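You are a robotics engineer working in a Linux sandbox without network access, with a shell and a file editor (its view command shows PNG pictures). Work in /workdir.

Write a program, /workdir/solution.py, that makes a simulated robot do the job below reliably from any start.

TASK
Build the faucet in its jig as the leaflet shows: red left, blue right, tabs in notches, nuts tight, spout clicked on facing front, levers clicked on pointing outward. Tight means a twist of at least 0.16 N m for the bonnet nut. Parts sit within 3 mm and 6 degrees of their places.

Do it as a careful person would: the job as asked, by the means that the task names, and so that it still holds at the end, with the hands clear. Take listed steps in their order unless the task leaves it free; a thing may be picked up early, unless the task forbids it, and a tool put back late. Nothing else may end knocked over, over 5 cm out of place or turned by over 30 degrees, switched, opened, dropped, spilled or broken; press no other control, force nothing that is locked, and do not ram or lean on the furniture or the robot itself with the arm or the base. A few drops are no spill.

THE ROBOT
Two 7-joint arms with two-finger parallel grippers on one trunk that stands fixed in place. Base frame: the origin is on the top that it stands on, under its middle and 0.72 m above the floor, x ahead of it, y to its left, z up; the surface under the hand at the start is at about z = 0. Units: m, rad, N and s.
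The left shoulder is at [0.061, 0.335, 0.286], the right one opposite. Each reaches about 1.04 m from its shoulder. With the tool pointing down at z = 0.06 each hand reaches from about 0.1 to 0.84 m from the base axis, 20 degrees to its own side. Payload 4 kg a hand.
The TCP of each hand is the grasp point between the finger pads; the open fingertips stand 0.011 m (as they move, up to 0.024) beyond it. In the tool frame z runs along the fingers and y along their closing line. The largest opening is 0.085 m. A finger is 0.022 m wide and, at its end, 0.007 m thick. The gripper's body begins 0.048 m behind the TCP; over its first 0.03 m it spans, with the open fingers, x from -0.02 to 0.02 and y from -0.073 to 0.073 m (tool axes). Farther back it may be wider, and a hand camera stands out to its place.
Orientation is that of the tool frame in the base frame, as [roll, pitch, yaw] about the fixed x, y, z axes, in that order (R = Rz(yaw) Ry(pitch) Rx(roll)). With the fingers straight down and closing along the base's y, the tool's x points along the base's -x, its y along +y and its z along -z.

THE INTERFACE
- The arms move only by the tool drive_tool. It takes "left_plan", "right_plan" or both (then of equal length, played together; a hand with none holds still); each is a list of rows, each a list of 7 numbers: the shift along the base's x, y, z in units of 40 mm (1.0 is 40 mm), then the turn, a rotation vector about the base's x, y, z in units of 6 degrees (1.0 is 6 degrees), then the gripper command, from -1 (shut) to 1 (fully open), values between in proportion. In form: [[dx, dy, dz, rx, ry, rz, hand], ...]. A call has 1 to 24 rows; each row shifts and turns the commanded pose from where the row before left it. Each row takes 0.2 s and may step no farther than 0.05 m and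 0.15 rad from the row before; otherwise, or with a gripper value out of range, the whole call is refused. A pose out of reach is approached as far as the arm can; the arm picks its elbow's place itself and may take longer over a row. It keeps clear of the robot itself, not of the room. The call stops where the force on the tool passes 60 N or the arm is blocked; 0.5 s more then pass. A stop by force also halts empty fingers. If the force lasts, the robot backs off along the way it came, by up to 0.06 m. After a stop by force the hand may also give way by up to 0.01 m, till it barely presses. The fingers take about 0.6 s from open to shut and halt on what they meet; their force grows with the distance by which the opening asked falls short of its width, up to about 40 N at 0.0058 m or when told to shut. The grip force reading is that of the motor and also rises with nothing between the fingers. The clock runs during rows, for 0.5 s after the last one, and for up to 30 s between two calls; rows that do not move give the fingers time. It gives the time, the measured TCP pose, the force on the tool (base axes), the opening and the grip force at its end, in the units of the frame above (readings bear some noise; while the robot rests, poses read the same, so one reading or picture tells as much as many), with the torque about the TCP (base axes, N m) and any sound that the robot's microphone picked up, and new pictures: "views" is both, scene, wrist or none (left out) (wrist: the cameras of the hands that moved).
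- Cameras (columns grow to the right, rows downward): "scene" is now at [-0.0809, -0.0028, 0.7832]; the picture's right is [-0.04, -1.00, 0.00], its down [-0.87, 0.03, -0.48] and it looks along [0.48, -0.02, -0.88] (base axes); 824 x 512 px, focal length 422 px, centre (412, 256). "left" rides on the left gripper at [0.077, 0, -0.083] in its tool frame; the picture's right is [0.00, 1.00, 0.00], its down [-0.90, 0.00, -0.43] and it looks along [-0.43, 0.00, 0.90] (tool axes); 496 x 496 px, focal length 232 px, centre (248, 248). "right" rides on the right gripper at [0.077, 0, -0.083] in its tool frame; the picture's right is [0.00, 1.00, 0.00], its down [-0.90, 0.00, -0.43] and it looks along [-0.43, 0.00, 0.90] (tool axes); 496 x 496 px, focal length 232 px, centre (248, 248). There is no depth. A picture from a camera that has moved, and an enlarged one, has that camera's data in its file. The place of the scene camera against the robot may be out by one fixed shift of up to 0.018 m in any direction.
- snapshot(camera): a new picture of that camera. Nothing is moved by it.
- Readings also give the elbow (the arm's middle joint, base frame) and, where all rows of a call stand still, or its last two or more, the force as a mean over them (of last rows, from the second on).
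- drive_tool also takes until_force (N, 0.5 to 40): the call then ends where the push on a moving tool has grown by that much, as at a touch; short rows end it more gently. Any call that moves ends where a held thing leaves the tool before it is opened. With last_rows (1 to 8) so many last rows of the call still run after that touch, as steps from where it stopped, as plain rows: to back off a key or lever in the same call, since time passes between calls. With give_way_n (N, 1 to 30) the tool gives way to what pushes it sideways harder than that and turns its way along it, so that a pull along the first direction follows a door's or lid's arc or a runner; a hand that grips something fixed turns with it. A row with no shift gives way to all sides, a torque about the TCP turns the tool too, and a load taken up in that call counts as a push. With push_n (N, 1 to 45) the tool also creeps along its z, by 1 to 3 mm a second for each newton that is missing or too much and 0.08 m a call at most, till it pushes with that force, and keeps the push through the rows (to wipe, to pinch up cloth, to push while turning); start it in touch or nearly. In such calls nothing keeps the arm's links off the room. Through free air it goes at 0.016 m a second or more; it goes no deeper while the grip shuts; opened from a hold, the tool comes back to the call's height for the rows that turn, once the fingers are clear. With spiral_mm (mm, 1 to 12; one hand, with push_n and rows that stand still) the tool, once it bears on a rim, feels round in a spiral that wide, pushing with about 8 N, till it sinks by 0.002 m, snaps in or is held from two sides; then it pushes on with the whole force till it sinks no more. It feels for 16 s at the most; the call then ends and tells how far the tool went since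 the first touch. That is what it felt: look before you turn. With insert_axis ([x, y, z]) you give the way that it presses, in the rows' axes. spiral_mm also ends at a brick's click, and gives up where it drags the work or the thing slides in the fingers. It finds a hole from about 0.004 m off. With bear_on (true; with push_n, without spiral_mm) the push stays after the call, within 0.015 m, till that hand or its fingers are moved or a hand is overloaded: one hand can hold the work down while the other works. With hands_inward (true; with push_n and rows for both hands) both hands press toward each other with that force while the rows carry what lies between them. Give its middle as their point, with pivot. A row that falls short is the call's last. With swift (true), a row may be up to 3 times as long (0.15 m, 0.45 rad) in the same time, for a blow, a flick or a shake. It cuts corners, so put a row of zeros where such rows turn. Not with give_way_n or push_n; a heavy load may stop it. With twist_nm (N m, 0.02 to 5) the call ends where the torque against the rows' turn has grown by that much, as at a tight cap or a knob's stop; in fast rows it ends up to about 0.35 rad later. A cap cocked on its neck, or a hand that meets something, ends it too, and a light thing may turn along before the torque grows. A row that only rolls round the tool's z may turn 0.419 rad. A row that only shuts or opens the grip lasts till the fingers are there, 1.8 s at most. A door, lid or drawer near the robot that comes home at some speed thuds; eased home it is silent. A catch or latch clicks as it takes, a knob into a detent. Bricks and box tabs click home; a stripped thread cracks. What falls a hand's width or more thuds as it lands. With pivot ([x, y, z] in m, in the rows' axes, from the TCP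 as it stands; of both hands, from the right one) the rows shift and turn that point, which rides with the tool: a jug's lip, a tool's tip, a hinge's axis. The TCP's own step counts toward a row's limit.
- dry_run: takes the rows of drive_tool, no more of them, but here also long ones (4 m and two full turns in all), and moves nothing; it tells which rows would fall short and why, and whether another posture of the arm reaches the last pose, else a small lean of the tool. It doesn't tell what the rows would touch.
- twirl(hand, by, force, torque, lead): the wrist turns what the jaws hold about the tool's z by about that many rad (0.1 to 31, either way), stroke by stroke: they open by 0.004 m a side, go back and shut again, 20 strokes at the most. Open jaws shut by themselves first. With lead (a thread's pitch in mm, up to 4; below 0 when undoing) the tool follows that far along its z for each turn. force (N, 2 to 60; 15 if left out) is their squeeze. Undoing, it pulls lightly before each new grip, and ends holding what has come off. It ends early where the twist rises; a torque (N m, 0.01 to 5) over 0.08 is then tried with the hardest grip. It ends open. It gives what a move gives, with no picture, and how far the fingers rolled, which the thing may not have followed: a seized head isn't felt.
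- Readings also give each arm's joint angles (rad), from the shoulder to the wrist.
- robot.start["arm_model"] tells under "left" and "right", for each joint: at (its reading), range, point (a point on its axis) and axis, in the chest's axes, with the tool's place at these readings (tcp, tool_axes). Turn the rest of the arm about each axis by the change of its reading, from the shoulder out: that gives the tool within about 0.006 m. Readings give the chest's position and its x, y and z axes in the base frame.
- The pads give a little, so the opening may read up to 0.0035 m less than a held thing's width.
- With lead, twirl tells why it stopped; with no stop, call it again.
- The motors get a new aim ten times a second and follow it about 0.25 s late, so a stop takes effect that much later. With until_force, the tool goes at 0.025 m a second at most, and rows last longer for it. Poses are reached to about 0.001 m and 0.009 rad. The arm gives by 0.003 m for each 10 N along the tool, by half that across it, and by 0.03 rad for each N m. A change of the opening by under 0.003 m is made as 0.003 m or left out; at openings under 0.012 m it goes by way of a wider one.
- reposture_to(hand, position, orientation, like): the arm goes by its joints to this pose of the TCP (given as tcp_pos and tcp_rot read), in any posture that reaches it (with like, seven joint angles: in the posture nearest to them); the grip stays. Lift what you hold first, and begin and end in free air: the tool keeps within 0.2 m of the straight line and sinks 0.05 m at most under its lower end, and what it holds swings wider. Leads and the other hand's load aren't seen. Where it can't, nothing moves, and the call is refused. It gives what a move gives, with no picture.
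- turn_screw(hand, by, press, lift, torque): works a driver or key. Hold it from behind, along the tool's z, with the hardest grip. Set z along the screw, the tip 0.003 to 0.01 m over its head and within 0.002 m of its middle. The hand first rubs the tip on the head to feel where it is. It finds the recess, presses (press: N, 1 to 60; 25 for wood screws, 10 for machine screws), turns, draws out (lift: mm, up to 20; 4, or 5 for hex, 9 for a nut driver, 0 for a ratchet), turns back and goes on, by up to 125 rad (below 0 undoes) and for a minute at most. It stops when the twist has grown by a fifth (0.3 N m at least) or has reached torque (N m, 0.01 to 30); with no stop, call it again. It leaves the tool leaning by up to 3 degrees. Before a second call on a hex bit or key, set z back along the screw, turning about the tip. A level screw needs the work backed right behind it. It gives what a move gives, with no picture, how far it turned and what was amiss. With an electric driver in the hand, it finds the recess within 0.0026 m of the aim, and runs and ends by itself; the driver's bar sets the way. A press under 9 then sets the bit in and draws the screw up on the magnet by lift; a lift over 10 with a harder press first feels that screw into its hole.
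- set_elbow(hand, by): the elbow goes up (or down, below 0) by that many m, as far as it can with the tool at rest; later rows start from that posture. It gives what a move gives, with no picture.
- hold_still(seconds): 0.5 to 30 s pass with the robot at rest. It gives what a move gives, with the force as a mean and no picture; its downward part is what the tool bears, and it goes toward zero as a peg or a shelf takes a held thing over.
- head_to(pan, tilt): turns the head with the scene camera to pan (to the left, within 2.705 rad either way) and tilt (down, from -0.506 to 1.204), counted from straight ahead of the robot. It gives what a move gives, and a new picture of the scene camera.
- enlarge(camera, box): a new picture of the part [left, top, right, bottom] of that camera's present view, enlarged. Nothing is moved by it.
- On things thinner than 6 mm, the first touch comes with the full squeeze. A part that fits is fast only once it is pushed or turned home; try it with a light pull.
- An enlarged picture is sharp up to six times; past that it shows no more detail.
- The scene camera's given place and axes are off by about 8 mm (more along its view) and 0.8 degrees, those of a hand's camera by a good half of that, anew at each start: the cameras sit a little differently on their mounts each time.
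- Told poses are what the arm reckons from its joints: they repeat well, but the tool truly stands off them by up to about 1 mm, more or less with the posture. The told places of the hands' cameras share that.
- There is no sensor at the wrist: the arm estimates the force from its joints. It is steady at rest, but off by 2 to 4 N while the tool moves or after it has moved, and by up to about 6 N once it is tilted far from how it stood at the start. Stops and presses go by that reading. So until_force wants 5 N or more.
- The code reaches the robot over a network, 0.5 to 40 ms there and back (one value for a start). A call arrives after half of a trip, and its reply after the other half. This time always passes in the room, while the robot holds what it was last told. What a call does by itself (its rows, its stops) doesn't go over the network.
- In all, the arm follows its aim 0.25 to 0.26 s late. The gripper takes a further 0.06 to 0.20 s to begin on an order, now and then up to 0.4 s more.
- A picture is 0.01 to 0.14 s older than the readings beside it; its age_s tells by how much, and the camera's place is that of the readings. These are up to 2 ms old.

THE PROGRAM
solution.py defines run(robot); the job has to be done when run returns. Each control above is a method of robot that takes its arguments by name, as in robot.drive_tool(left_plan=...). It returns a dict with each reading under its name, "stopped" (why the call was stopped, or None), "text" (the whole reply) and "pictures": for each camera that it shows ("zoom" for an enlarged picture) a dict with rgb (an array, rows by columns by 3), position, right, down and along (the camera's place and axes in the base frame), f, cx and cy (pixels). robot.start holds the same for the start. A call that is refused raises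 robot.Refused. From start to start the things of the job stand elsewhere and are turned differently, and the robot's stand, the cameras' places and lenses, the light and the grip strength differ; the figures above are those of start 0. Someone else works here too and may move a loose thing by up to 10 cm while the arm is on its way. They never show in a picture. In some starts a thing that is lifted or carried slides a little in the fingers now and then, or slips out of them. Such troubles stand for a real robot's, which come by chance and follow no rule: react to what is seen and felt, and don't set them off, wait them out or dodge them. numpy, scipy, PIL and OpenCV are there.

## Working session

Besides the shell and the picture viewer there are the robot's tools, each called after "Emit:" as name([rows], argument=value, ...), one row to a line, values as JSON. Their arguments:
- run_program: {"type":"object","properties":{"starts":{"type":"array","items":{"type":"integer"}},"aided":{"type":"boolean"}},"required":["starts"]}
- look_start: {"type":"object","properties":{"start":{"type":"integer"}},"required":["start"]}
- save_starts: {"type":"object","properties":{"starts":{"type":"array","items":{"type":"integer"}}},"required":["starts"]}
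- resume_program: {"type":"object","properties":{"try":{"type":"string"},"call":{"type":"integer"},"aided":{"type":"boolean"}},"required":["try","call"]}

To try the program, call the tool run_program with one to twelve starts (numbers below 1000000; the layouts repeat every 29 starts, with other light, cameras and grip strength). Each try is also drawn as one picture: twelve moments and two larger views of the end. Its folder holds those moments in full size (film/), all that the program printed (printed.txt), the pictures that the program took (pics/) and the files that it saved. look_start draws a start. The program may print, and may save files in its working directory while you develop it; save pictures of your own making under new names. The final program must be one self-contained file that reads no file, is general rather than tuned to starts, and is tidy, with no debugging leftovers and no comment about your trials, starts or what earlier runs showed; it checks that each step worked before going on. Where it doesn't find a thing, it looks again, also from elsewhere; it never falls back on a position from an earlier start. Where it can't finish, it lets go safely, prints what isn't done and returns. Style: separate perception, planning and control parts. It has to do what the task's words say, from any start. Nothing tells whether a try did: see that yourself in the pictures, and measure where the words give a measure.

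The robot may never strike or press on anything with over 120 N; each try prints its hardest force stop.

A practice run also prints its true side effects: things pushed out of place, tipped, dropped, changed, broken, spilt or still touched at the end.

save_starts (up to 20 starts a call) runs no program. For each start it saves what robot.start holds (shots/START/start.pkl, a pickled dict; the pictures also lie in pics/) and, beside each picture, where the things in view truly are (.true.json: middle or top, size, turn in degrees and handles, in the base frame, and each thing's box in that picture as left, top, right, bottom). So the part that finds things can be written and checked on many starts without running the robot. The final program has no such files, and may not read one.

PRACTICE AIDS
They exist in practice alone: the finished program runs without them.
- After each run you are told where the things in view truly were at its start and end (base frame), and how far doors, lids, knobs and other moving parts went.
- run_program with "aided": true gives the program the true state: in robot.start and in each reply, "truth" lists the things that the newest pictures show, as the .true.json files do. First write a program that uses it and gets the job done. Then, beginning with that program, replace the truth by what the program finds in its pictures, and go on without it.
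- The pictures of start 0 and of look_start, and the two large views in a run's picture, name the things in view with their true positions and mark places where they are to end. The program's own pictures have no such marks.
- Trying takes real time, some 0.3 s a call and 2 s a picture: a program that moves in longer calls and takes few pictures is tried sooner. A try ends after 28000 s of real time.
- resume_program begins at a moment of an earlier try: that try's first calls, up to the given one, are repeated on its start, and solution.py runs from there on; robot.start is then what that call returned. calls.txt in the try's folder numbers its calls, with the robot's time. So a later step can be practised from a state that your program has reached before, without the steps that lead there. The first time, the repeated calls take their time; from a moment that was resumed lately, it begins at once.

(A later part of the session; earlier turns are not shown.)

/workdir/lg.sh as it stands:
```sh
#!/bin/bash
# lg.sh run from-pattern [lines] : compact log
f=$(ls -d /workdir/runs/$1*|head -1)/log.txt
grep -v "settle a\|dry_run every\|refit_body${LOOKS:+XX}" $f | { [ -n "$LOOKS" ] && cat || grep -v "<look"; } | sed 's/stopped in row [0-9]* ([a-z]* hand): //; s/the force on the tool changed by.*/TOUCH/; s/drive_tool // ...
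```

Emit:
run_program(starts=[0,2,3,7,10,11,24], aided=true)

```text
start 0: the program ran to its end; ended at 133 s after 88 calls; force stops 0; side effects: none; picture: runs/022_start0/film.png
truly, at the start (base frame, m): red valve cartridge middle [0.293, 0.043, 0.042], turned -111.0 degrees; packing ring middle [0.17, -0.082, 0.022], turned 0.0 degrees; handle bell middle [0.588, -0.154, 0.028], turned -123.0 degrees; blue valve cartridge middle [0.014, -0.082, 0.009], turned -90.0 degrees; packing ring middle [0.17, -0.017, 0.022], turned 0.0 degrees; handle bell middle [0.528, 0.044, 0.035], turned 171.0 degrees; spout collar middle [0.237, 0.039, 0.023], turned -84.0 degrees; lift rod middle [0.16, 0.053, 0.051], turned 0.0 degrees; bonnet nut middle [0.105, -0.082, 0.02], turned 0.0 degrees; red dot lever middle [0.667, -0.054, 0.02], turned 4.0 degrees; bonnet nut middle [0.105, -0.012, 0.02], turned 0.0 degrees; blue dot lever middle [0.605, -0.053, 0.024], turned 90.0 degrees; gooseneck spout middle [0.385, 0.058, 0.082], turned 90.0 degrees; leaflet middle [0.414, 0.282, 0.133], turned 0.0 degrees; faucet body middle [0.38, -0.062, 0.06], turned 0.0 degrees; faucet parts board middle [0.38, 0.008, 0.036], turned 0.0 degrees
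truly, at the end (base frame, m): red valve cartridge middle [0.329, -0.062, 0.094], turned 180.0 degrees; packing ring middle [0.17, -0.082, 0.022], turned 0.0 degrees; handle bell middle [0.588, -0.154, 0.028], turned -123.0 degrees; blue valve cartridge middle [0.014, -0.082, 0.009], turned -90.0 degrees; packing ring middle [0.17, -0.017, 0.022], turned 0.0 degrees; handle bell middle [0.528, 0.044, 0.035], turned 171.0 degrees; spout collar middle [0.237, 0.039, 0.023], turned -84.0 degrees; lift rod middle [0.16, 0.053, 0.051], turned 0.0 degrees; bonnet nut middle [0.105, -0.082, 0.02], turned 0.0 degrees; red dot lever middle [0.667, -0.054, 0.02], turned 4.0 degrees; bonnet nut middle [0.105, -0.012, 0.02], turned 0.0 degrees; blue dot lever middle [0.605, -0.053, 0.024], turned 90.0 degrees; gooseneck spout middle [0.385, 0.058, 0.082], turned 90.0 degrees; faucet body middle [0.379, -0.062, 0.06], turned 0.0 degrees; faucet parts board middle [0.38, 0.008, 0.036], turned 0.0 degrees; leaflet middle [0.414, 0.282, 0.133], turned 0.0 degrees
^^
  File "solution.py", line 720, in edge_offsets
    profile = edge_strength(sample(view.gradients, pixels[:, None] + steps[:, None] * normals[:, None]),
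                            ~~~~~~^^^^^^^^^^^^^^^^^^^^^^^^^^^^^^^^^^^^^^^^^^^^^^^^^^^^^^^^^^^^^^^^^^^^^
  File "solution.py", line 653, in sample
    return cv2.remap(image, pixels[..., 0], pixels[..., 1], cv2.INTER_LINEAR)
           ~~~~~~~~~^^^^^^^^^^^^^^^^^^^^^^^^^^^^^^^^^^^^^^^^^^^^^^^^^^^^^^^^^
cv2.error: OpenCV(4.12.0) /io/opencv/modules/imgproc/src/imgwarp.cpp:1703: error: (-215:Assertion failed) !_map1.empty() in function 'remap'

start 2: the program ran to its end; ended at 1142 s after 666 calls; force stops 0; side effects: none; picture: runs/022_start2/film.png
truly, at the start (base frame, m): red valve cartridge middle [0.595, -0.05, 0.042], turned 121.0 degrees; packing ring middle [0.63, 0.082, 0.022], turned 180.0 degrees; handle bell middle [0.265, 0.077, 0.035], turned -180.0 degrees; blue valve cartridge middle [0.576, 0.167, 0.03], turned 4.0 degrees; packing ring middle [0.63, 0.017, 0.022], turned 180.0 degrees; handle bell middle [0.193, -0.034, 0.035], turned 147.0 degrees; spout collar middle [0.717, -0.058, 0.023], turned 41.0 degrees; lift rod middle [0.64, -0.053, 0.051], turned -180.0 degrees; bonnet nut middle [0.702, 0.066, 0.02], turned -148.0 degrees; red dot lever middle [0.135, 0.053, 0.024], turned 90.0 degrees; bonnet nut middle [0.695, 0.012, 0.02], turned 180.0 degrees; blue dot lever middle [0.195, 0.053, 0.024], turned -90.0 degrees; gooseneck spout middle [0.415, -0.058, 0.082], turned -90.0 degrees; leaflet middle [0.411, -0.278, 0.133], turned 179.0 degrees; faucet body middle [0.42, 0.062, 0.06], turned 180.0 degrees; faucet parts board middle [0.42, -0.008, 0.036], turned 180.0 degrees
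truly, at the end (base frame, m): red valve cartridge middle [0.472, 0.062, 0.094], turned 1.0 degrees; packing ring middle [0.472, 0.063, 0.092], turned -134.0 degrees; handle bell middle [0.265, 0.077, 0.035], turned -180.0 degrees; blue valve cartridge middle [0.369, 0.061, 0.094], turned 1.0 degrees; packing ring middle [0.369, 0.06, 0.092], turned -134.0 degrees; handle bell middle [0.193, -0.034, 0.035], turned 147.0 degrees; spout collar middle [0.421, 0.061, 0.075], turned -3.0 degrees; lift rod middle [0.64, -0.053, 0.051], turned -180.0 degrees; bonnet nut middle [0.369, 0.061, 0.089], turned 31.0 degrees; red dot lever middle [0.135, 0.053, 0.024], turned 90.0 degrees; bonnet nut middle [0.471, 0.063, 0.089], turned 46.0 degrees; blue dot lever middle [0.195, 0.053, 0.024], turned -90.0 degrees; gooseneck spout middle [0.415, -0.058, 0.082], turned -90.0 degrees; leaflet middle [0.411, -0.278, 0.133], turned 179.0 degrees
left cartridge: the part slipped out of the fingers
collar: the part is not to be seen at its place
collar: the part is not where it was expected
collar: the fingers cannot get at the part
collar: the part is not where it was expected
collar: the part is not where it was expected
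collar: the part is not where it was expected
collar: the fingers did not close on the part
collar: the part is not where it was expected
collar: the part is not where it was expected
collar: the part is no longer where it was
collar: the fingers did not close on the part
collar: the part is not where it was expected
collar: the part is not where it was expected
Giving up: the collar could not be fitted
Not fitted: collar, left bell, right bell, lift rod, spout, left lever, right lever

start 3: the program ran to its end; ended at 1150 s after 658 calls; force stops 0; side effects: none; picture: runs/022_start3/film.png
truly, at the start (base frame, m): red valve cartridge middle [0.505, -0.039, 0.042], turned -37.0 degrees; packing ring middle [0.63, 0.082, 0.022], turned 180.0 degrees; handle bell middle [0.218, 0.147, 0.029], turned 176.0 degrees; blue valve cartridge middle [0.528, 0.071, 0.042], turned -59.0 degrees; packing ring middle [0.63, 0.017, 0.022], turned -180.0 degrees; handle bell middle [0.255, 0.024, 0.035], turned -74.0 degrees; spout collar middle [0.648, 0.146, 0.011], turned -68.0 degrees; lift rod middle [0.64, -0.053, 0.051], turned -180.0 degrees; bonnet nut middle [0.695, 0.082, 0.02], turned 180.0 degrees; red dot lever middle [0.137, 0.074, 0.023], turned -73.0 degrees; bonnet nut middle [0.7, 0.003, 0.02], turned 68.0 degrees; blue dot lever middle [0.195, 0.053, 0.024], turned -90.0 degrees; gooseneck spout middle [0.415, -0.058, 0.082], turned -90.0 degrees; leaflet middle [0.417, -0.265, 0.133], turned 178.0 degrees; faucet body middle [0.42, 0.062, 0.06], turned -180.0 degrees; faucet parts board middle [0.42, -0.008, 0.036], turned 180.0 degrees
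truly, at the end (base frame, m): red valve cartridge middle [0.472, 0.062, 0.094], turned 1.0 degrees; packing ring middle [0.472, 0.062, 0.092], turned 135.0 degrees; handle bell middle [0.218, 0.147, 0.029], turned 176.0 degrees; blue valve cartridge middle [0.37, 0.061, 0.094], turned 180.0 degrees; packing ring middle [0.37, 0.061, 0.092], turned 160.0 degrees; handle bell middle [0.255, 0.024, 0.035], turned -74.0 degrees; spout collar middle [0.421, 0.062, 0.075], turned -47.0 degrees; lift rod middle [0.64, -0.053, 0.051], turned -180.0 degrees; bonnet nut middle [0.471, 0.063, 0.089], turned -104.0 degrees; red dot lever middle [0.136, 0.074, 0.023], turned -74.0 degrees; bonnet nut middle [0.369, 0.062, 0.089], turned 133.0 degrees; blue dot lever middle [0.195, 0.053, 0.024], turned -90.0 degrees; gooseneck spout middle [0.415, -0.058, 0.082], turned -90.0 degrees; leaflet middle [0.417, -0.265, 0.133], turned 178.0 degrees
collar: the part is not to be seen at its place
collar: the part is not where it was expected
collar: the part is not where it was expected
collar: the fingers did not close on the part
collar: the part is no longer where it was
collar: the part is not where it was expected
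collar: the part is not where it was expected
collar: the part is not where it was expected
collar: the part is not where it was expected
collar: the part is not where it was expected
collar: the part is not where it was expected
collar: the part is not where it was expected
collar: the fingers did not close on the part
collar: the fingers cannot get at the part
Giving up: the collar could not be fitted
Not fitted: collar, left bell, right bell, lift rod, spout, left lever, right lever

start 7: the program ran to its end; ended at 974 s after 503 calls; force stops 0; side effects: none; picture: runs/022_start7/film.png
truly, at the start (base frame, m): red valve cartridge middle [0.069, -0.147, 0.03], turned 5.0 degrees; packing ring middle [0.17, -0.082, 0.022], turned 0.0 degrees; handle bell middle [0.62, -0.148, 0.029], turned 157.0 degrees; blue valve cartridge middle [0.294, 0.019, 0.042], turned 136.0 degrees; packing ring middle [0.17, -0.017, 0.022], turned 0.0 degrees; handle bell middle [0.542, 0.036, 0.035], turned -120.0 degrees; spout collar middle [0.301, -0.137, 0.019], turned -154.0 degrees; lift rod middle [0.16, 0.053, 0.051], turned 0.0 degrees; bonnet nut middle [0.101, -0.074, 0.02], turned 27.0 degrees; red dot lever middle [0.665, -0.053, 0.024], turned -90.0 degrees; bonnet nut middle [0.105, -0.012, 0.02], turned 0.0 degrees; blue dot lever middle [0.605, -0.053, 0.024], turned 90.0 degrees; gooseneck spout middle [0.385, 0.058, 0.082], turned 90.0 degrees; faucet body middle [0.38, -0.062, 0.06], turned 0.0 degrees; leaflet middle [0.48, 0.27, 0.133], turned 4.0 degrees; faucet parts board middle [0.38, 0.008, 0.036], turned 0.0 degrees
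truly, at the end (base frame, m): red valve cartridge middle [0.329, -0.063, 0.094], turned -1.0 degrees; packing ring middle [0.329, -0.062, 0.092], turned -15.0 degrees; handle bell middle [0.62, -0.148, 0.029], turned 158.0 degrees; blue valve cartridge middle [0.431, -0.061, 0.094], turned 179.0 degrees; packing ring middle [0.431, -0.061, 0.092], turned 62.0 degrees; handle bell middle [0.542, 0.036, 0.035], turned -121.0 degrees; spout collar middle [0.38, -0.062, 0.075], turned -166.0 degrees; lift rod middle [0.16, 0.053, 0.051], turned 0.0 degrees; bonnet nut middle [0.328, -0.063, 0.089], turned 144.0 degrees; red dot lever middle [0.665, -0.053, 0.024], turned -90.0 degrees; bonnet nut middle [0.43, -0.061, 0.089], turned -72.0 degrees; blue dot lever middle [0.605, -0.053, 0.024], turned 90.0 degrees; gooseneck spout middle [0.385, 0.058, 0.082], turned 90.0 degrees; leaflet middle [0.48, 0.27, 0.133], turned 4.0 degrees
right nut: the fingers did not close on the part
right nut: the part is not where it was expected
collar: the part is not where it was expected
collar: the part is not where it was expected
collar: the part is not where it was expected
collar: the part is no longer where it was
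collar: the part is not where it was expected
collar: the part is not where it was expected
collar: the part is not where it was expected
collar: there is no free way for the hand
collar: there is no free way for the hand
collar: there is no free way for the hand
collar: there is no free way for the hand
collar: there is no free way for the hand
Giving up: the collar could not be fitted
Not fitted: collar, left bell, right bell, lift rod, spout, left lever, right lever

start 10: the program ran to its end; ended at 1231 s after 694 calls; force stops 1, the hardest at 60 N; side effects: none; picture: runs/022_start10/film.png
truly, at the start (base frame, m): red valve cartridge middle [0.718, -0.043, 0.042], turned 104.0 degrees; packing ring middle [0.63, 0.082, 0.022], turned 180.0 degrees; handle bell middle [0.265, 0.077, 0.035], turned -180.0 degrees; blue valve cartridge middle [0.785, 0.005, 0.009], turned -89.0 degrees; packing ring middle [0.63, 0.017, 0.022], turned -180.0 degrees; handle bell middle [0.288, -0.031, 0.035], turned 91.0 degrees; spout collar middle [0.73, 0.16, 0.011], turned 40.0 degrees; lift rod middle [0.64, -0.053, 0.051], turned -180.0 degrees; bonnet nut middle [0.706, 0.093, 0.02], turned 55.0 degrees; red dot lever middle [0.135, 0.053, 0.024], turned 90.0 degrees; bonnet nut middle [0.695, 0.012, 0.02], turned 180.0 degrees; blue dot lever middle [0.205, 0.055, 0.024], turned -111.0 degrees; gooseneck spout middle [0.415, -0.058, 0.082], turned -90.0 degrees; leaflet middle [0.437, -0.265, 0.133], turned -178.0 degrees; faucet body middle [0.42, 0.062, 0.06], turned 180.0 degrees; faucet parts board middle [0.42, -0.008, 0.036], turned 180.0 degrees
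truly, at the end (base frame, m): red valve cartridge middle [0.472, 0.061, 0.094], turned 179.0 degrees; packing ring middle [0.472, 0.061, 0.092], turned 162.0 degrees; handle bell middle [0.265, 0.077, 0.035], turned 180.0 degrees; blue valve cartridge middle [0.37, 0.061, 0.094], turned 0.0 degrees; packing ring middle [0.37, 0.061, 0.092], turned 164.0 degrees; handle bell middle [0.288, -0.031, 0.035], turned 91.0 degrees; spout collar middle [0.421, 0.061, 0.075], turned 2.0 degrees; lift rod middle [0.64, -0.053, 0.051], turned 180.0 degrees; bonnet nut middle [0.37, 0.061, 0.089], turned -89.0 degrees; red dot lever middle [0.135, 0.053, 0.024], turned 90.0 degrees; bonnet nut middle [0.472, 0.061, 0.089], turned -167.0 degrees; blue dot lever middle [0.205, 0.055, 0.024], turned -111.0 degrees; gooseneck spout middle [0.415, -0.058, 0.082], turned -90.0 degrees; leaflet middle [0.437, -0.265, 0.133], turned -178.0 degrees
left cartridge: the part slipped out of the fingers
right cartridge: the part is no longer where it was
right cartridge: the part is not where it was expected
collar: the fingers did not close on the part
collar: the part is not where it was expected
collar: the part is not where it was expected
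collar: the part is not where it was expected
collar: the part is not where it was expected
collar: the part is not where it was expected
collar: the fingers cannot get at the part
collar: the fingers cannot get at the part
collar: the fingers cannot get at the part
collar: the part is not where it was expected
collar: the fingers cannot get at the part
collar: the part is not where it was expected
collar: the fingers did not close on the part
Giving up: the collar could not be fitted
Not fitted: collar, left bell, right bell, lift rod, spout, left lever, right lever

start 11: the program ran to its end; ended at 1162 s after 684 calls; force stops 0; side effects: none; picture: runs/022_start11/film.png
truly, at the start (base frame, m): red valve cartridge middle [0.693, -0.064, 0.042], turned 134.0 degrees; packing ring middle [0.63, 0.082, 0.022], turned -180.0 degrees; handle bell middle [0.188, -0.046, 0.035], turned 57.0 degrees; blue valve cartridge middle [0.529, 0.182, 0.009], turned -164.0 degrees; packing ring middle [0.63, 0.017, 0.022], turned -180.0 degrees; handle bell middle [0.286, 0.008, 0.035], turned 101.0 degrees; spout collar middle [0.593, 0.152, 0.011], turned 152.0 degrees; lift rod middle [0.639, -0.054, 0.051], turned -180.0 degrees; bonnet nut middle [0.695, 0.082, 0.02], turned -180.0 degrees; red dot lever middle [0.135, 0.053, 0.024], turned 90.0 degrees; bonnet nut middle [0.695, 0.012, 0.02], turned -180.0 degrees; blue dot lever middle [0.21, 0.071, 0.02], turned -65.0 degrees; gooseneck spout middle [0.415, -0.058, 0.082], turned -90.0 degrees; leaflet middle [0.471, -0.278, 0.133], turned -179.0 degrees; faucet body middle [0.42, 0.062, 0.06], turned -180.0 degrees; faucet parts board middle [0.42, -0.008, 0.036], turned -180.0 degrees
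truly, at the end (base frame, m): red valve cartridge middle [0.472, 0.062, 0.094], turned -180.0 degrees; packing ring middle [0.472, 0.062, 0.092], turned 154.0 degrees; handle bell middle [0.188, -0.046, 0.035], turned 57.0 degrees; blue valve cartridge middle [0.37, 0.061, 0.094], turned 0.0 degrees; packing ring middle [0.37, 0.061, 0.092], turned 146.0 degrees; handle bell middle [0.286, 0.008, 0.035], turned 101.0 degrees; spout collar middle [0.421, 0.061, 0.075], turned 170.0 degrees; lift rod middle [0.639, -0.054, 0.051], turned -180.0 degrees; bonnet nut middle [0.471, 0.062, 0.089], turned 47.0 degrees; red dot lever middle [0.135, 0.053, 0.024], turned 90.0 degrees; bonnet nut middle [0.369, 0.061, 0.089], turned -110.0 degrees; blue dot lever middle [0.21, 0.071, 0.02], turned -65.0 degrees; gooseneck spout middle [0.415, -0.058, 0.082], turned -90.0 degrees; leaflet middle [0.471, -0.278, 0.133], turned -179.0 degrees
right cartridge: the part slipped out of the fingers
right nut: the part slipped out of the fingers
collar: the fingers met something on their way to the part
collar: the part is not to be seen at its place
collar: the part is not to be seen at its place
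collar: the part is not where it was expected
collar: the part is not where it was expected
collar: the fingers cannot get at the part
collar: the part is not where it was expected
collar: the part is not where it was expected
collar: the part is not where it was expected
collar: the part is not where it was expected
collar: the part is not where it was expected
collar: the part is not where it was expected
collar: the part is no longer where it was
collar: the part is no longer where it was
Giving up: the collar could not be fitted
Not fitted: collar, left bell, right bell, lift rod, spout, left lever, right lever

start 24: the program ran to its end; ended at 1141 s after 633 calls; force stops 1, the hardest at 60 N; side effects: none; picture: runs/022_start24/film.png
truly, at the start (base frame, m): red valve cartridge middle [0.249, -0.203, 0.009], turned 148.0 degrees; packing ring middle [0.17, -0.082, 0.022], turned 0.0 degrees; handle bell middle [0.6, -0.15, 0.029], turned -133.0 degrees; blue valve cartridge middle [0.284, -0.179, 0.009], turned -163.0 degrees; packing ring middle [0.17, -0.017, 0.022], turned 0.0 degrees; handle bell middle [0.56, 0.043, 0.035], turned -104.0 degrees; spout collar middle [0.236, -0.137, 0.019], turned -176.0 degrees; lift rod middle [0.16, 0.053, 0.051], turned 0.0 degrees; bonnet nut middle [0.105, -0.082, 0.02], turned 0.0 degrees; red dot lever middle [0.665, -0.053, 0.024], turned -90.0 degrees; bonnet nut middle [0.118, 0.005, 0.02], turned -112.0 degrees; blue dot lever middle [0.605, -0.053, 0.024], turned 90.0 degrees; gooseneck spout middle [0.385, 0.058, 0.082], turned 90.0 degrees; faucet body middle [0.38, -0.062, 0.06], turned 0.0 degrees; leaflet middle [0.417, 0.27, 0.133], turned 2.0 degrees; faucet parts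 board middle [0.38, 0.008, 0.036], turned 0.0 degrees
truly, at the end (base frame, m): red valve cartridge middle [0.33, -0.062, 0.094], turned 179.0 degrees; packing ring middle [0.329, -0.062, 0.092], turned 82.0 degrees; handle bell middle [0.6, -0.151, 0.029], turned -134.0 degrees; blue valve cartridge middle [0.432, -0.061, 0.094], turned -179.0 degrees; packing ring middle [0.432, -0.061, 0.092], turned 14.0 degrees; handle bell middle [0.561, 0.043, 0.035], turned -104.0 degrees; spout collar middle [0.381, -0.062, 0.075], turned -172.0 degrees; lift rod middle [0.161, 0.053, 0.051], turned 0.0 degrees; bonnet nut middle [0.431, -0.062, 0.089], turned 168.0 degrees; red dot lever middle [0.666, -0.053, 0.024], turned -90.0 degrees; bonnet nut middle [0.329, -0.063, 0.089], turned -179.0 degrees; blue dot lever middle [0.606, -0.053, 0.024], turned 90.0 degrees; gooseneck spout middle [0.386, 0.058, 0.082], turned 90.0 degrees; leaflet middle [0.417, 0.27, 0.133], turned 2.0 degrees
left ring: the fingers did not close on the part
left ring: the fingers did not close on the part
left ring: the fingers did not close on the part
left ring: the fingers did not close on the part
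left ring: the fingers did not close on the part
left ring: the fingers did not close on the part
right ring: the fingers did not close on the part
collar: the part is not to be seen at its place
collar: the part is not where it was expected
collar: the part is not where it was expected
collar: the part is not where it was expected
collar: the part is not where it was expected
collar: the fingers cannot get at the part
collar: the fingers cannot get at the part
collar: the fingers cannot get at the part
collar: the fingers cannot get at the part
collar: the fingers cannot get at the part
collar: the fingers cannot get at the part
collar: the fingers cannot get at the part
collar: the fingers cannot get at the part
Giving up: the collar could not be fitted
Not fitted: collar, left bell, right bell, lift rod, spout, left lever, right lever
```

```bash
cd /workdir; tail -qn2 runs/022*/log.txt | cut -c1-150; sed -n 60,72p t/mon.txt | cut -c1-120; LOOKS=1 ./lg.sh 022_start2 "fill collar" 60
```

```text
  88 RSS 270
  88 END cpu 32.35 wait 181.96 real 228.79
 694 RSS 356
 694 END cpu 228.29 wait 2072.82 real 2327.37
 684 RSS 334
 684 END cpu 178.96 wait 1960.65 real 2164.57
 666 RSS 328
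 666 END cpu 193.63 wait 1943.35 real 2161.36
 633 RSS 304
 633 END cpu 182.03 wait 1979.71 real 2193.78
 658 RSS 334
 658 END cpu 189.4 wait 1943.26 real 2164.11
 503 RSS 303
 503 END cpu 116.36 wait 1759.74 real 1894.33
20104  0.1    13:20:37 /process_api --firecracker-init --addr 0.0.0.0:2024 --max-ws-buffer-size 32768 --block-
00:11:13
Mem:            3984        1214        2633          13         360        2770
  RSS %CPU     ELAPSED CMD
 309 fill collar ==================== t 626.8 cpu 65.91 wait 1324.01
 309 inspect
 311 <look 63 [572.6 -59.4 185.3 0.2 0.2 149.7] 
 313 <look 64 [669.1 85.8 184.4 0.1 0.2 149.7] 
 313 <locate collar 0.72 [717. -58.2 11.5 0. 0.7] ERR[-0. -0.2 -0.5 0. 0. ] 
 314 <plan_step mounts False cost 4.0 w 34 lean 0.0 open 48 48 [713.8 -56.4 37.8 -4.9 -8.7 150.7] [477.2 207.4 26.4 -5. -8.7 150. ] 
 314 take
 318 <look 65 [706.8 -51.7 82.6 -4.8 -9. 150.4] 
 318 <quality 0.71 [716.8 -58.5 11.5 0.5 0.6] ERR[-0.1 -0.5 -0.5 0.5 0. ] 
 320 . {'until_force': 9} t 641.0 [713.3 -58. 37.2] F [-1.9 0.2 -1. ] w 48.4 None 
 322 <take opening 32.4 of 34 
 324 set_down
 328 <look 66 [476.7 207.7 51.9 -4.9 -8.6 149.9] 
 328 <fit_in_hand 0.83 change [0.4 -0.1 -0.6] [0.2 -0.5 0.1] ERR[-0. -0. -0.6 -0.4 0. ] 
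 329 <hold_at miss [-0. -0.1 0.8] [0.5 0.3 -0.2] 
 330 . {'until_force': 5} t 653.1 [477.3 206.8 26.8] F [-1.4 -1.2 1.6] w 32.4 None 
 332 inspect
 336 <look 67 [432.4 157.7 185.3 0.4 -0. 150. ] 
 338 <look 68 [383.8 301.9 185.6 0. 0.1 180. ] 
 338 <locate collar 0.66 [480. 205.4 -0.1 0. 14.6] ERR[-0. 0.4 -0.1 0. 0. ] 
 339 <plan_step mounts True cost 0.75 w 34 lean 0.06 open 48 40 [480. 205.4 25.3 0. 0. 164.6] [420.5 61.5 89.3 0.1 0. 120.7] 
 339 take
 343 <look 69 [479. 206.1 70.7 0.3 0.3 164.4] 
 343 <quality 0.81 [480.4 205.1 -0.1 0.6 14.6] ERR[0.5 0. -0.1 0.6 0. ] 
 345 . {'until_force': 9} t 669.8 [480.3 204.8 24.8] F [-0.1 0. -0.9] w 48.4 None 
 346 <take opening 34.0 of 34 
 348 insert
 351 <look 70 [419.9 62.1 141.9 0.1 0.2 120.4] 
 351 <fit_in_hand 0.89 change [-0.1 0.1 -0.4] [-0. -0.6 -0. ] ERR[-0.1 -0.2 0.1 0.8 0. ] 
 354 <hold_at miss [0.4 0. -0.5] [0.1 -0.3 0.1] 
 355 . {'until_force': 6} t 682.2 [420.6 61.3 89. ] F [-1.7 -0.4 1.9] w 34.0 TOUCH
 355 <push_on at [0.7 0.4 0.3 0. ] 
 355 drive_home
 357 examine
 361 <look 71 [372.1 61.8 184.8 0. 0.1 120. ] 
 363 <look 72 [371.9 158.4 184.9 -0.2 0. 149.8] 
 363 <refit_body 0.66 [420.4 61.7 -0.3 0.1 -179.4] 
 363 <locate collar 0.07 [422.7 60.8 92.1 0. -29.1] ERR[1.7 -0.2 28.1 0. 0. ] 
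 363 SETBACK examine the part is not to be seen at its place
 363 make_safe
 363 inspect
 365 <look 73 [372.7 61. 184.3 0. 0.1 149.7] 
 367 <look 74 [323.9 157.7 184.8 -0. -0. 180. ] 
 367 <locate collar 0.18 [424. 48.9 77.7 32.9 93.6] ERR[1.5 -6.3 11.9 32.9 0. ] 
 367 <locate collar 0.27 [428.7 66.1 82.4 88.5 15.5] ERR[18.4 7.7 7.7 88.5 0. ] 
 367 make_safe
 367 survey
 370 <look 75 [190.3 46.8 309.3 0.1 -0.3 269.7] 
 372 <look 76 [281.1 47.3 309.4 0.1 -0.1 269.7] 
 374 <look 77 [375.5 47. 309.4 0.1 -0.2 269.7] 
 376 <look 78 [465.9 47.1 309. 0.1 -0.1 269.7] 
 378 <look 79 [560.2 47.5 309.7 0.1 -0.1 269.7] 
 381 <look 80 [643.8 49. 305.6 0. -0.2 270.1] 
 381 <locate rod 0.62 [639.8 -53.7 14.1 0. -179.4] ERR[-0.2 -0.7 2.1 0. 0. ] 
 381 <locate blue lever 0.59 [195. 76.3 11.7 0. -90.2] ERR[-0.1 -0.8 -0.2 0. -0.2] 
 381 <locate red lever 0.56 [135.1 76.4 12.4 0. -90.6] ERR[-0.2 -0.6 0.5 0. -0.6] 
 381 <locate spout 0.49 [459.8 -58.8 12.9 0. -179.9] ERR[-0.1 -0.9 -0.4 0. 0.1] 
 381 <locate bell 0.4 [193.2 -34.7 13. 0. 175.5] ERR[0.2 -0.7 1. 0. 0. ] 
 381 <locate bell 0.44 [265. 76.2 11.4 0. -113.7] ERR[-0. -0.8 -0.6 0. 0. ] 
 381 spot_parts
```

```bash
cd /workdir
grep -h "SLIP" runs/022*/log.txt | cut -c1-160; ./lg.sh 022_start2 "fill left cart" 75 | cut -c1-140
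```

```text
  46  SLIP at [715.9 -40.8 110.   -5.1  -8.4 149.2] in ['fill', 'fetch', 'lift', 'check']
 120   SLIP at [432.3 147.6 154.1   0.1  -0.1 127. ] in ['fetch', 'insert', 'travel', 'check']
 306  SLIP at [694.4  11.3  85.2  -0.1  -0.1 149.9] in ['fill', 'fetch', 'lift', 'check']
  49   SLIP at [540.9  -0.4 155.4  -0.1  -0.2 176.8] in ['fetch', 'insert', 'travel', 'check']
 31 fill left cartridge ==================== t 49.8 cpu 14.95 wait 57.35
 31 inspect
 36 <locate red cartridge 0.61 [594.9 -50.7 11.7 0. 30.7] ERR[-0.1 -0.7 -0.3 0. -0.3] (1.2s)
 37 <plan_step mounts True cost 0.39 w 8.8 lean 0.06 open 22.8 22.8 [595. -50.7 64.2 -0. 0. 150.7] [471.1 61.6 116.5 -0.1 0. 210. ] 
 37 take
 41 <quality 0.62 [595.3 -50.1 11.9 0.1 31.1] ERR[0.3 -0.1 -0.1 0.1 0.1] 
 42 . {'until_force': 9} t 75.5 [594.4 -49.3 63.7] F [-0.3 -0.6 1.1] w 22.8 None 
 45 <take opening 8.8 of 8.8 
 47 insert
 49 . {} t 82.6 [540.9 -0.4 155.4] F [-1.5 0.1 -0.6] w 0.0 the held thing left the tool; the comman ['heard: thud']
 49 SLIP at [540.9 -0.4 155.4 -0.1 -0.2 176.8] in ['fetch', 'insert', 'travel', 'check']
 49 SETBACK insert the part slipped out of the fingers
 49 make_safe
 49 survey
 64 <locate ring 0.7 [629.9 80.8 21.3 0. 179.8] ERR[-0.1 -1.2 1.3 0. 0. ] 
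 64 <locate ring 0.66 [629.9 15.9 22. 0. 179.9] ERR[-0.1 -1.1 1.9 0. 0. ] 
 64 <locate rod 0.63 [639.6 -53.5 14.2 0. -179.3] ERR[-0.4 -0.5 2.2 0. 0. ] 
 64 <locate blue lever 0.58 [195.1 76.1 12.7 0. -90.1] ERR[0. -1. 0.8 0. -0.1] 
 64 <locate red lever 0.57 [135.2 76.1 12.3 0. -90.2] ERR[0.1 -1. 0.3 0. -0.2] 
 64 <locate spout 0.48 [459.7 -59.2 12.7 0. 180. ] ERR[-0.1 -1.2 -0.7 0. -0. ] 
 64 <locate nut 0.58 [694.8 11.2 14. 0. 60.3] ERR[-0.2 -0.8 2. 0. 0.3] 
 64 <locate nut 0.53 [701.8 64.8 13.5 0. 31.3] ERR[-0.2 -1.2 1.5 0. -0.7] 
 64 <locate blue cartridge 0.39 [576.4 165.8 -0.7 0. 94.3] ERR[0.4 -1.2 -0.7 0. 0.3] 
 64 <locate collar 0.59 [716.3 -58.2 15.7 0. -60.4] ERR[-0.7 -0.2 3.7 0. 0. ] 
 64 <locate bell 0.41 [193.3 -34.8 13.5 0. 177.4] ERR[0.3 -0.8 1.5 0. 0. ] 
 64 <locate bell 0.44 [265. 75.9 12.1 0. -117. ] ERR[-0. -1.1 0.1 0. 0. ] 
 64 spot_parts
 64 <locate red cartridge 0.35 [577. -38.6 22.1 86.5 35.2] ERR[-0.5 -0.6 2.9 -3.5 0. ] 
 64 <locate red cartridge 0.15 [580.6 -44.6 19.2 0. 135. ] ERR[-13.4 18.4 28.2 -90. 0. ] (1.1s)
 64 <spot_parts ['red cartridge'] (2.4s)
 64 spot_parts
 64 <spot_parts [] 
 64 inspect
 69 <locate red cartridge 0.5 [577.3 -37.9 21.5 89.4 33. ] ERR[-0.5 -0.1 0.8 -0.6 0. ] 
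 69 <locate red cartridge 0.5 [577.3 -37.9 21.5 89.4 33. ] ERR[-0.5 -0.1 0.8 -0.6 0. ] (1.6s)
 70 <plan_step mounts False cost 11.08 w 60.0 lean 89.41 open 74.0 74.0 [593.4 -63. 34.4 -0.5 -0.3 212.7] [480.4 205.6 21.9 0.1 0.6 77.7] (6
 70 take
 74 <quality 0.53 [577.7 -37.6 21.6 89.6 32.8] ERR[-0.1 0.2 0.8 -0.4 0. ] 
 75 . {'until_force': 9} t 125.5 [593.5 -63.1 34.2] F [0.2 -1.3 0.1] w 74.4 None 
 76 <take opening 60.0 of 60.0 
 78 set_down
 82 <fit_in_hand 0.77 change [0. -0.4 0.1] [1.2 0.4 0.3] ERR[-0.2 -1.3 -0.3 0.6 0. ] 
 84 <hold_at miss [-0.2 -0.3 0.3] [0.1 -0. -0.3] 
 85 . {'until_force': 5} t 139.7 [481. 206.3 23.5] F [-1. -1.1 3. ] w 60.0 None 
 87 inspect
 93 <locate red cartridge 0.55 [511.1 202.1 8.5 89.1 -101.2] ERR[0.7 0.2 -0.1 -0.9 0. ] 
 94 <plan_step mounts False cost 6.49 w 8.8 lean 4.0 open 22.8 22.8 [462.9 212.1 28.3 -6. -28.5 168.2] [490.1 220.3 51.2 -46.6 31.1 236.3] 
 94 take
 98 <quality 0.55 [511.1 201.9 8.6 89.2 -101.3] ERR[0.7 0.1 -0. -0.8 0. ] 
 99 . {'until_force': 9} t 158.4 [463.5 211.9 28. ] F [-0.6 1.1 1.6] w 22.4 None 
 100 <take opening 8.8 of 8.8 
 102 set_down
 106 <fit_in_hand 0.73 change [-0. 0.3 -0.1] [-0.3 -0.8 0.5] ERR[0.5 0.4 -0.7 -1.6 -0.9] 
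 108 <hold_at miss [0.3 -0.3 0.1] [0.1 -0. 0.1] 
 109 . {'until_force': 5} t 171.0 [490.4 218.9 50.9] F [-1.9 0. 6.2] w 8.8 None 
 111 inspect
 117 <locate red cartridge 0.62 [482. 207.2 -0.2 0. 0.9] ERR[-0. -0.8 -0.2 0. -0.1] (1.1s)
 118 <plan_step mounts True cost 0.41 w 8.8 lean 0.06 open 22.8 22.8 [482. 207.2 52.3 -0. 0. 165.9] [471.1 61.6 116.5 -0.1 0. 75. ] 
 118 take
 122 <quality 0.63 [482. 207.1 -0.1 0.1 0.3] ERR[0. -0.8 -0.1 0.1 -0.7] 
 125 . {'until_force': 9} t 190.6 [481.3 208. 52.2] F [-1.1 0.9 1.3] w 22.4 None 
 127 <take opening 8.8 of 8.8 
 129 insert
 132 <fit_in_hand 0.81 change [0.4 0.1 0.3] [0.3 0.4 -0.2] ERR[-0.7 -0.6 -1. 0.6 0.3] 
 134 <hold_at miss [-0. 0.4 0.4] [-0.5 -0.2 0.3] 
 135 . {'until_force': 6} t 202.4 [471.4 60.9 134.1] F [-2.3 -0.3 2. ] w 8.8 TOUCH
 135 <push_on at [0.3 17.2 0.5 0.3] 
 135 drive_home
 136 bear aim [471.4 60.9 130.1] at [471.3 60.8 134.1] F [-3.6 1.2 9.5] 
 137 bear aim [471.4 61. 126.1] at [471.2 60.5 131.7] F [-3.7 1.4 12.6] 
 138 bear aim [471.5 61.4 122.1] at [471.2 60.8 129.9] F [-3.8 0.5 16.7] 
 139 bear aim [471.5 61.5 118.1] at [471. 60.6 129.2] F [-4.5 1.3 21.4] 
 140 bear aim [471.7 61.8 114.1] at [471.4 60.5 125. ] F [-6.4 1.5 20.9] 
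 141 bear aim [471.5 62.2 110.1] at [471.4 60.6 121.3] F [-4.1 0.7 20.7] 
 142 bear aim [471.4 62.4 106.1] at [471.5 61. 117. ] F [-3.8 0.7 20.7] 
```

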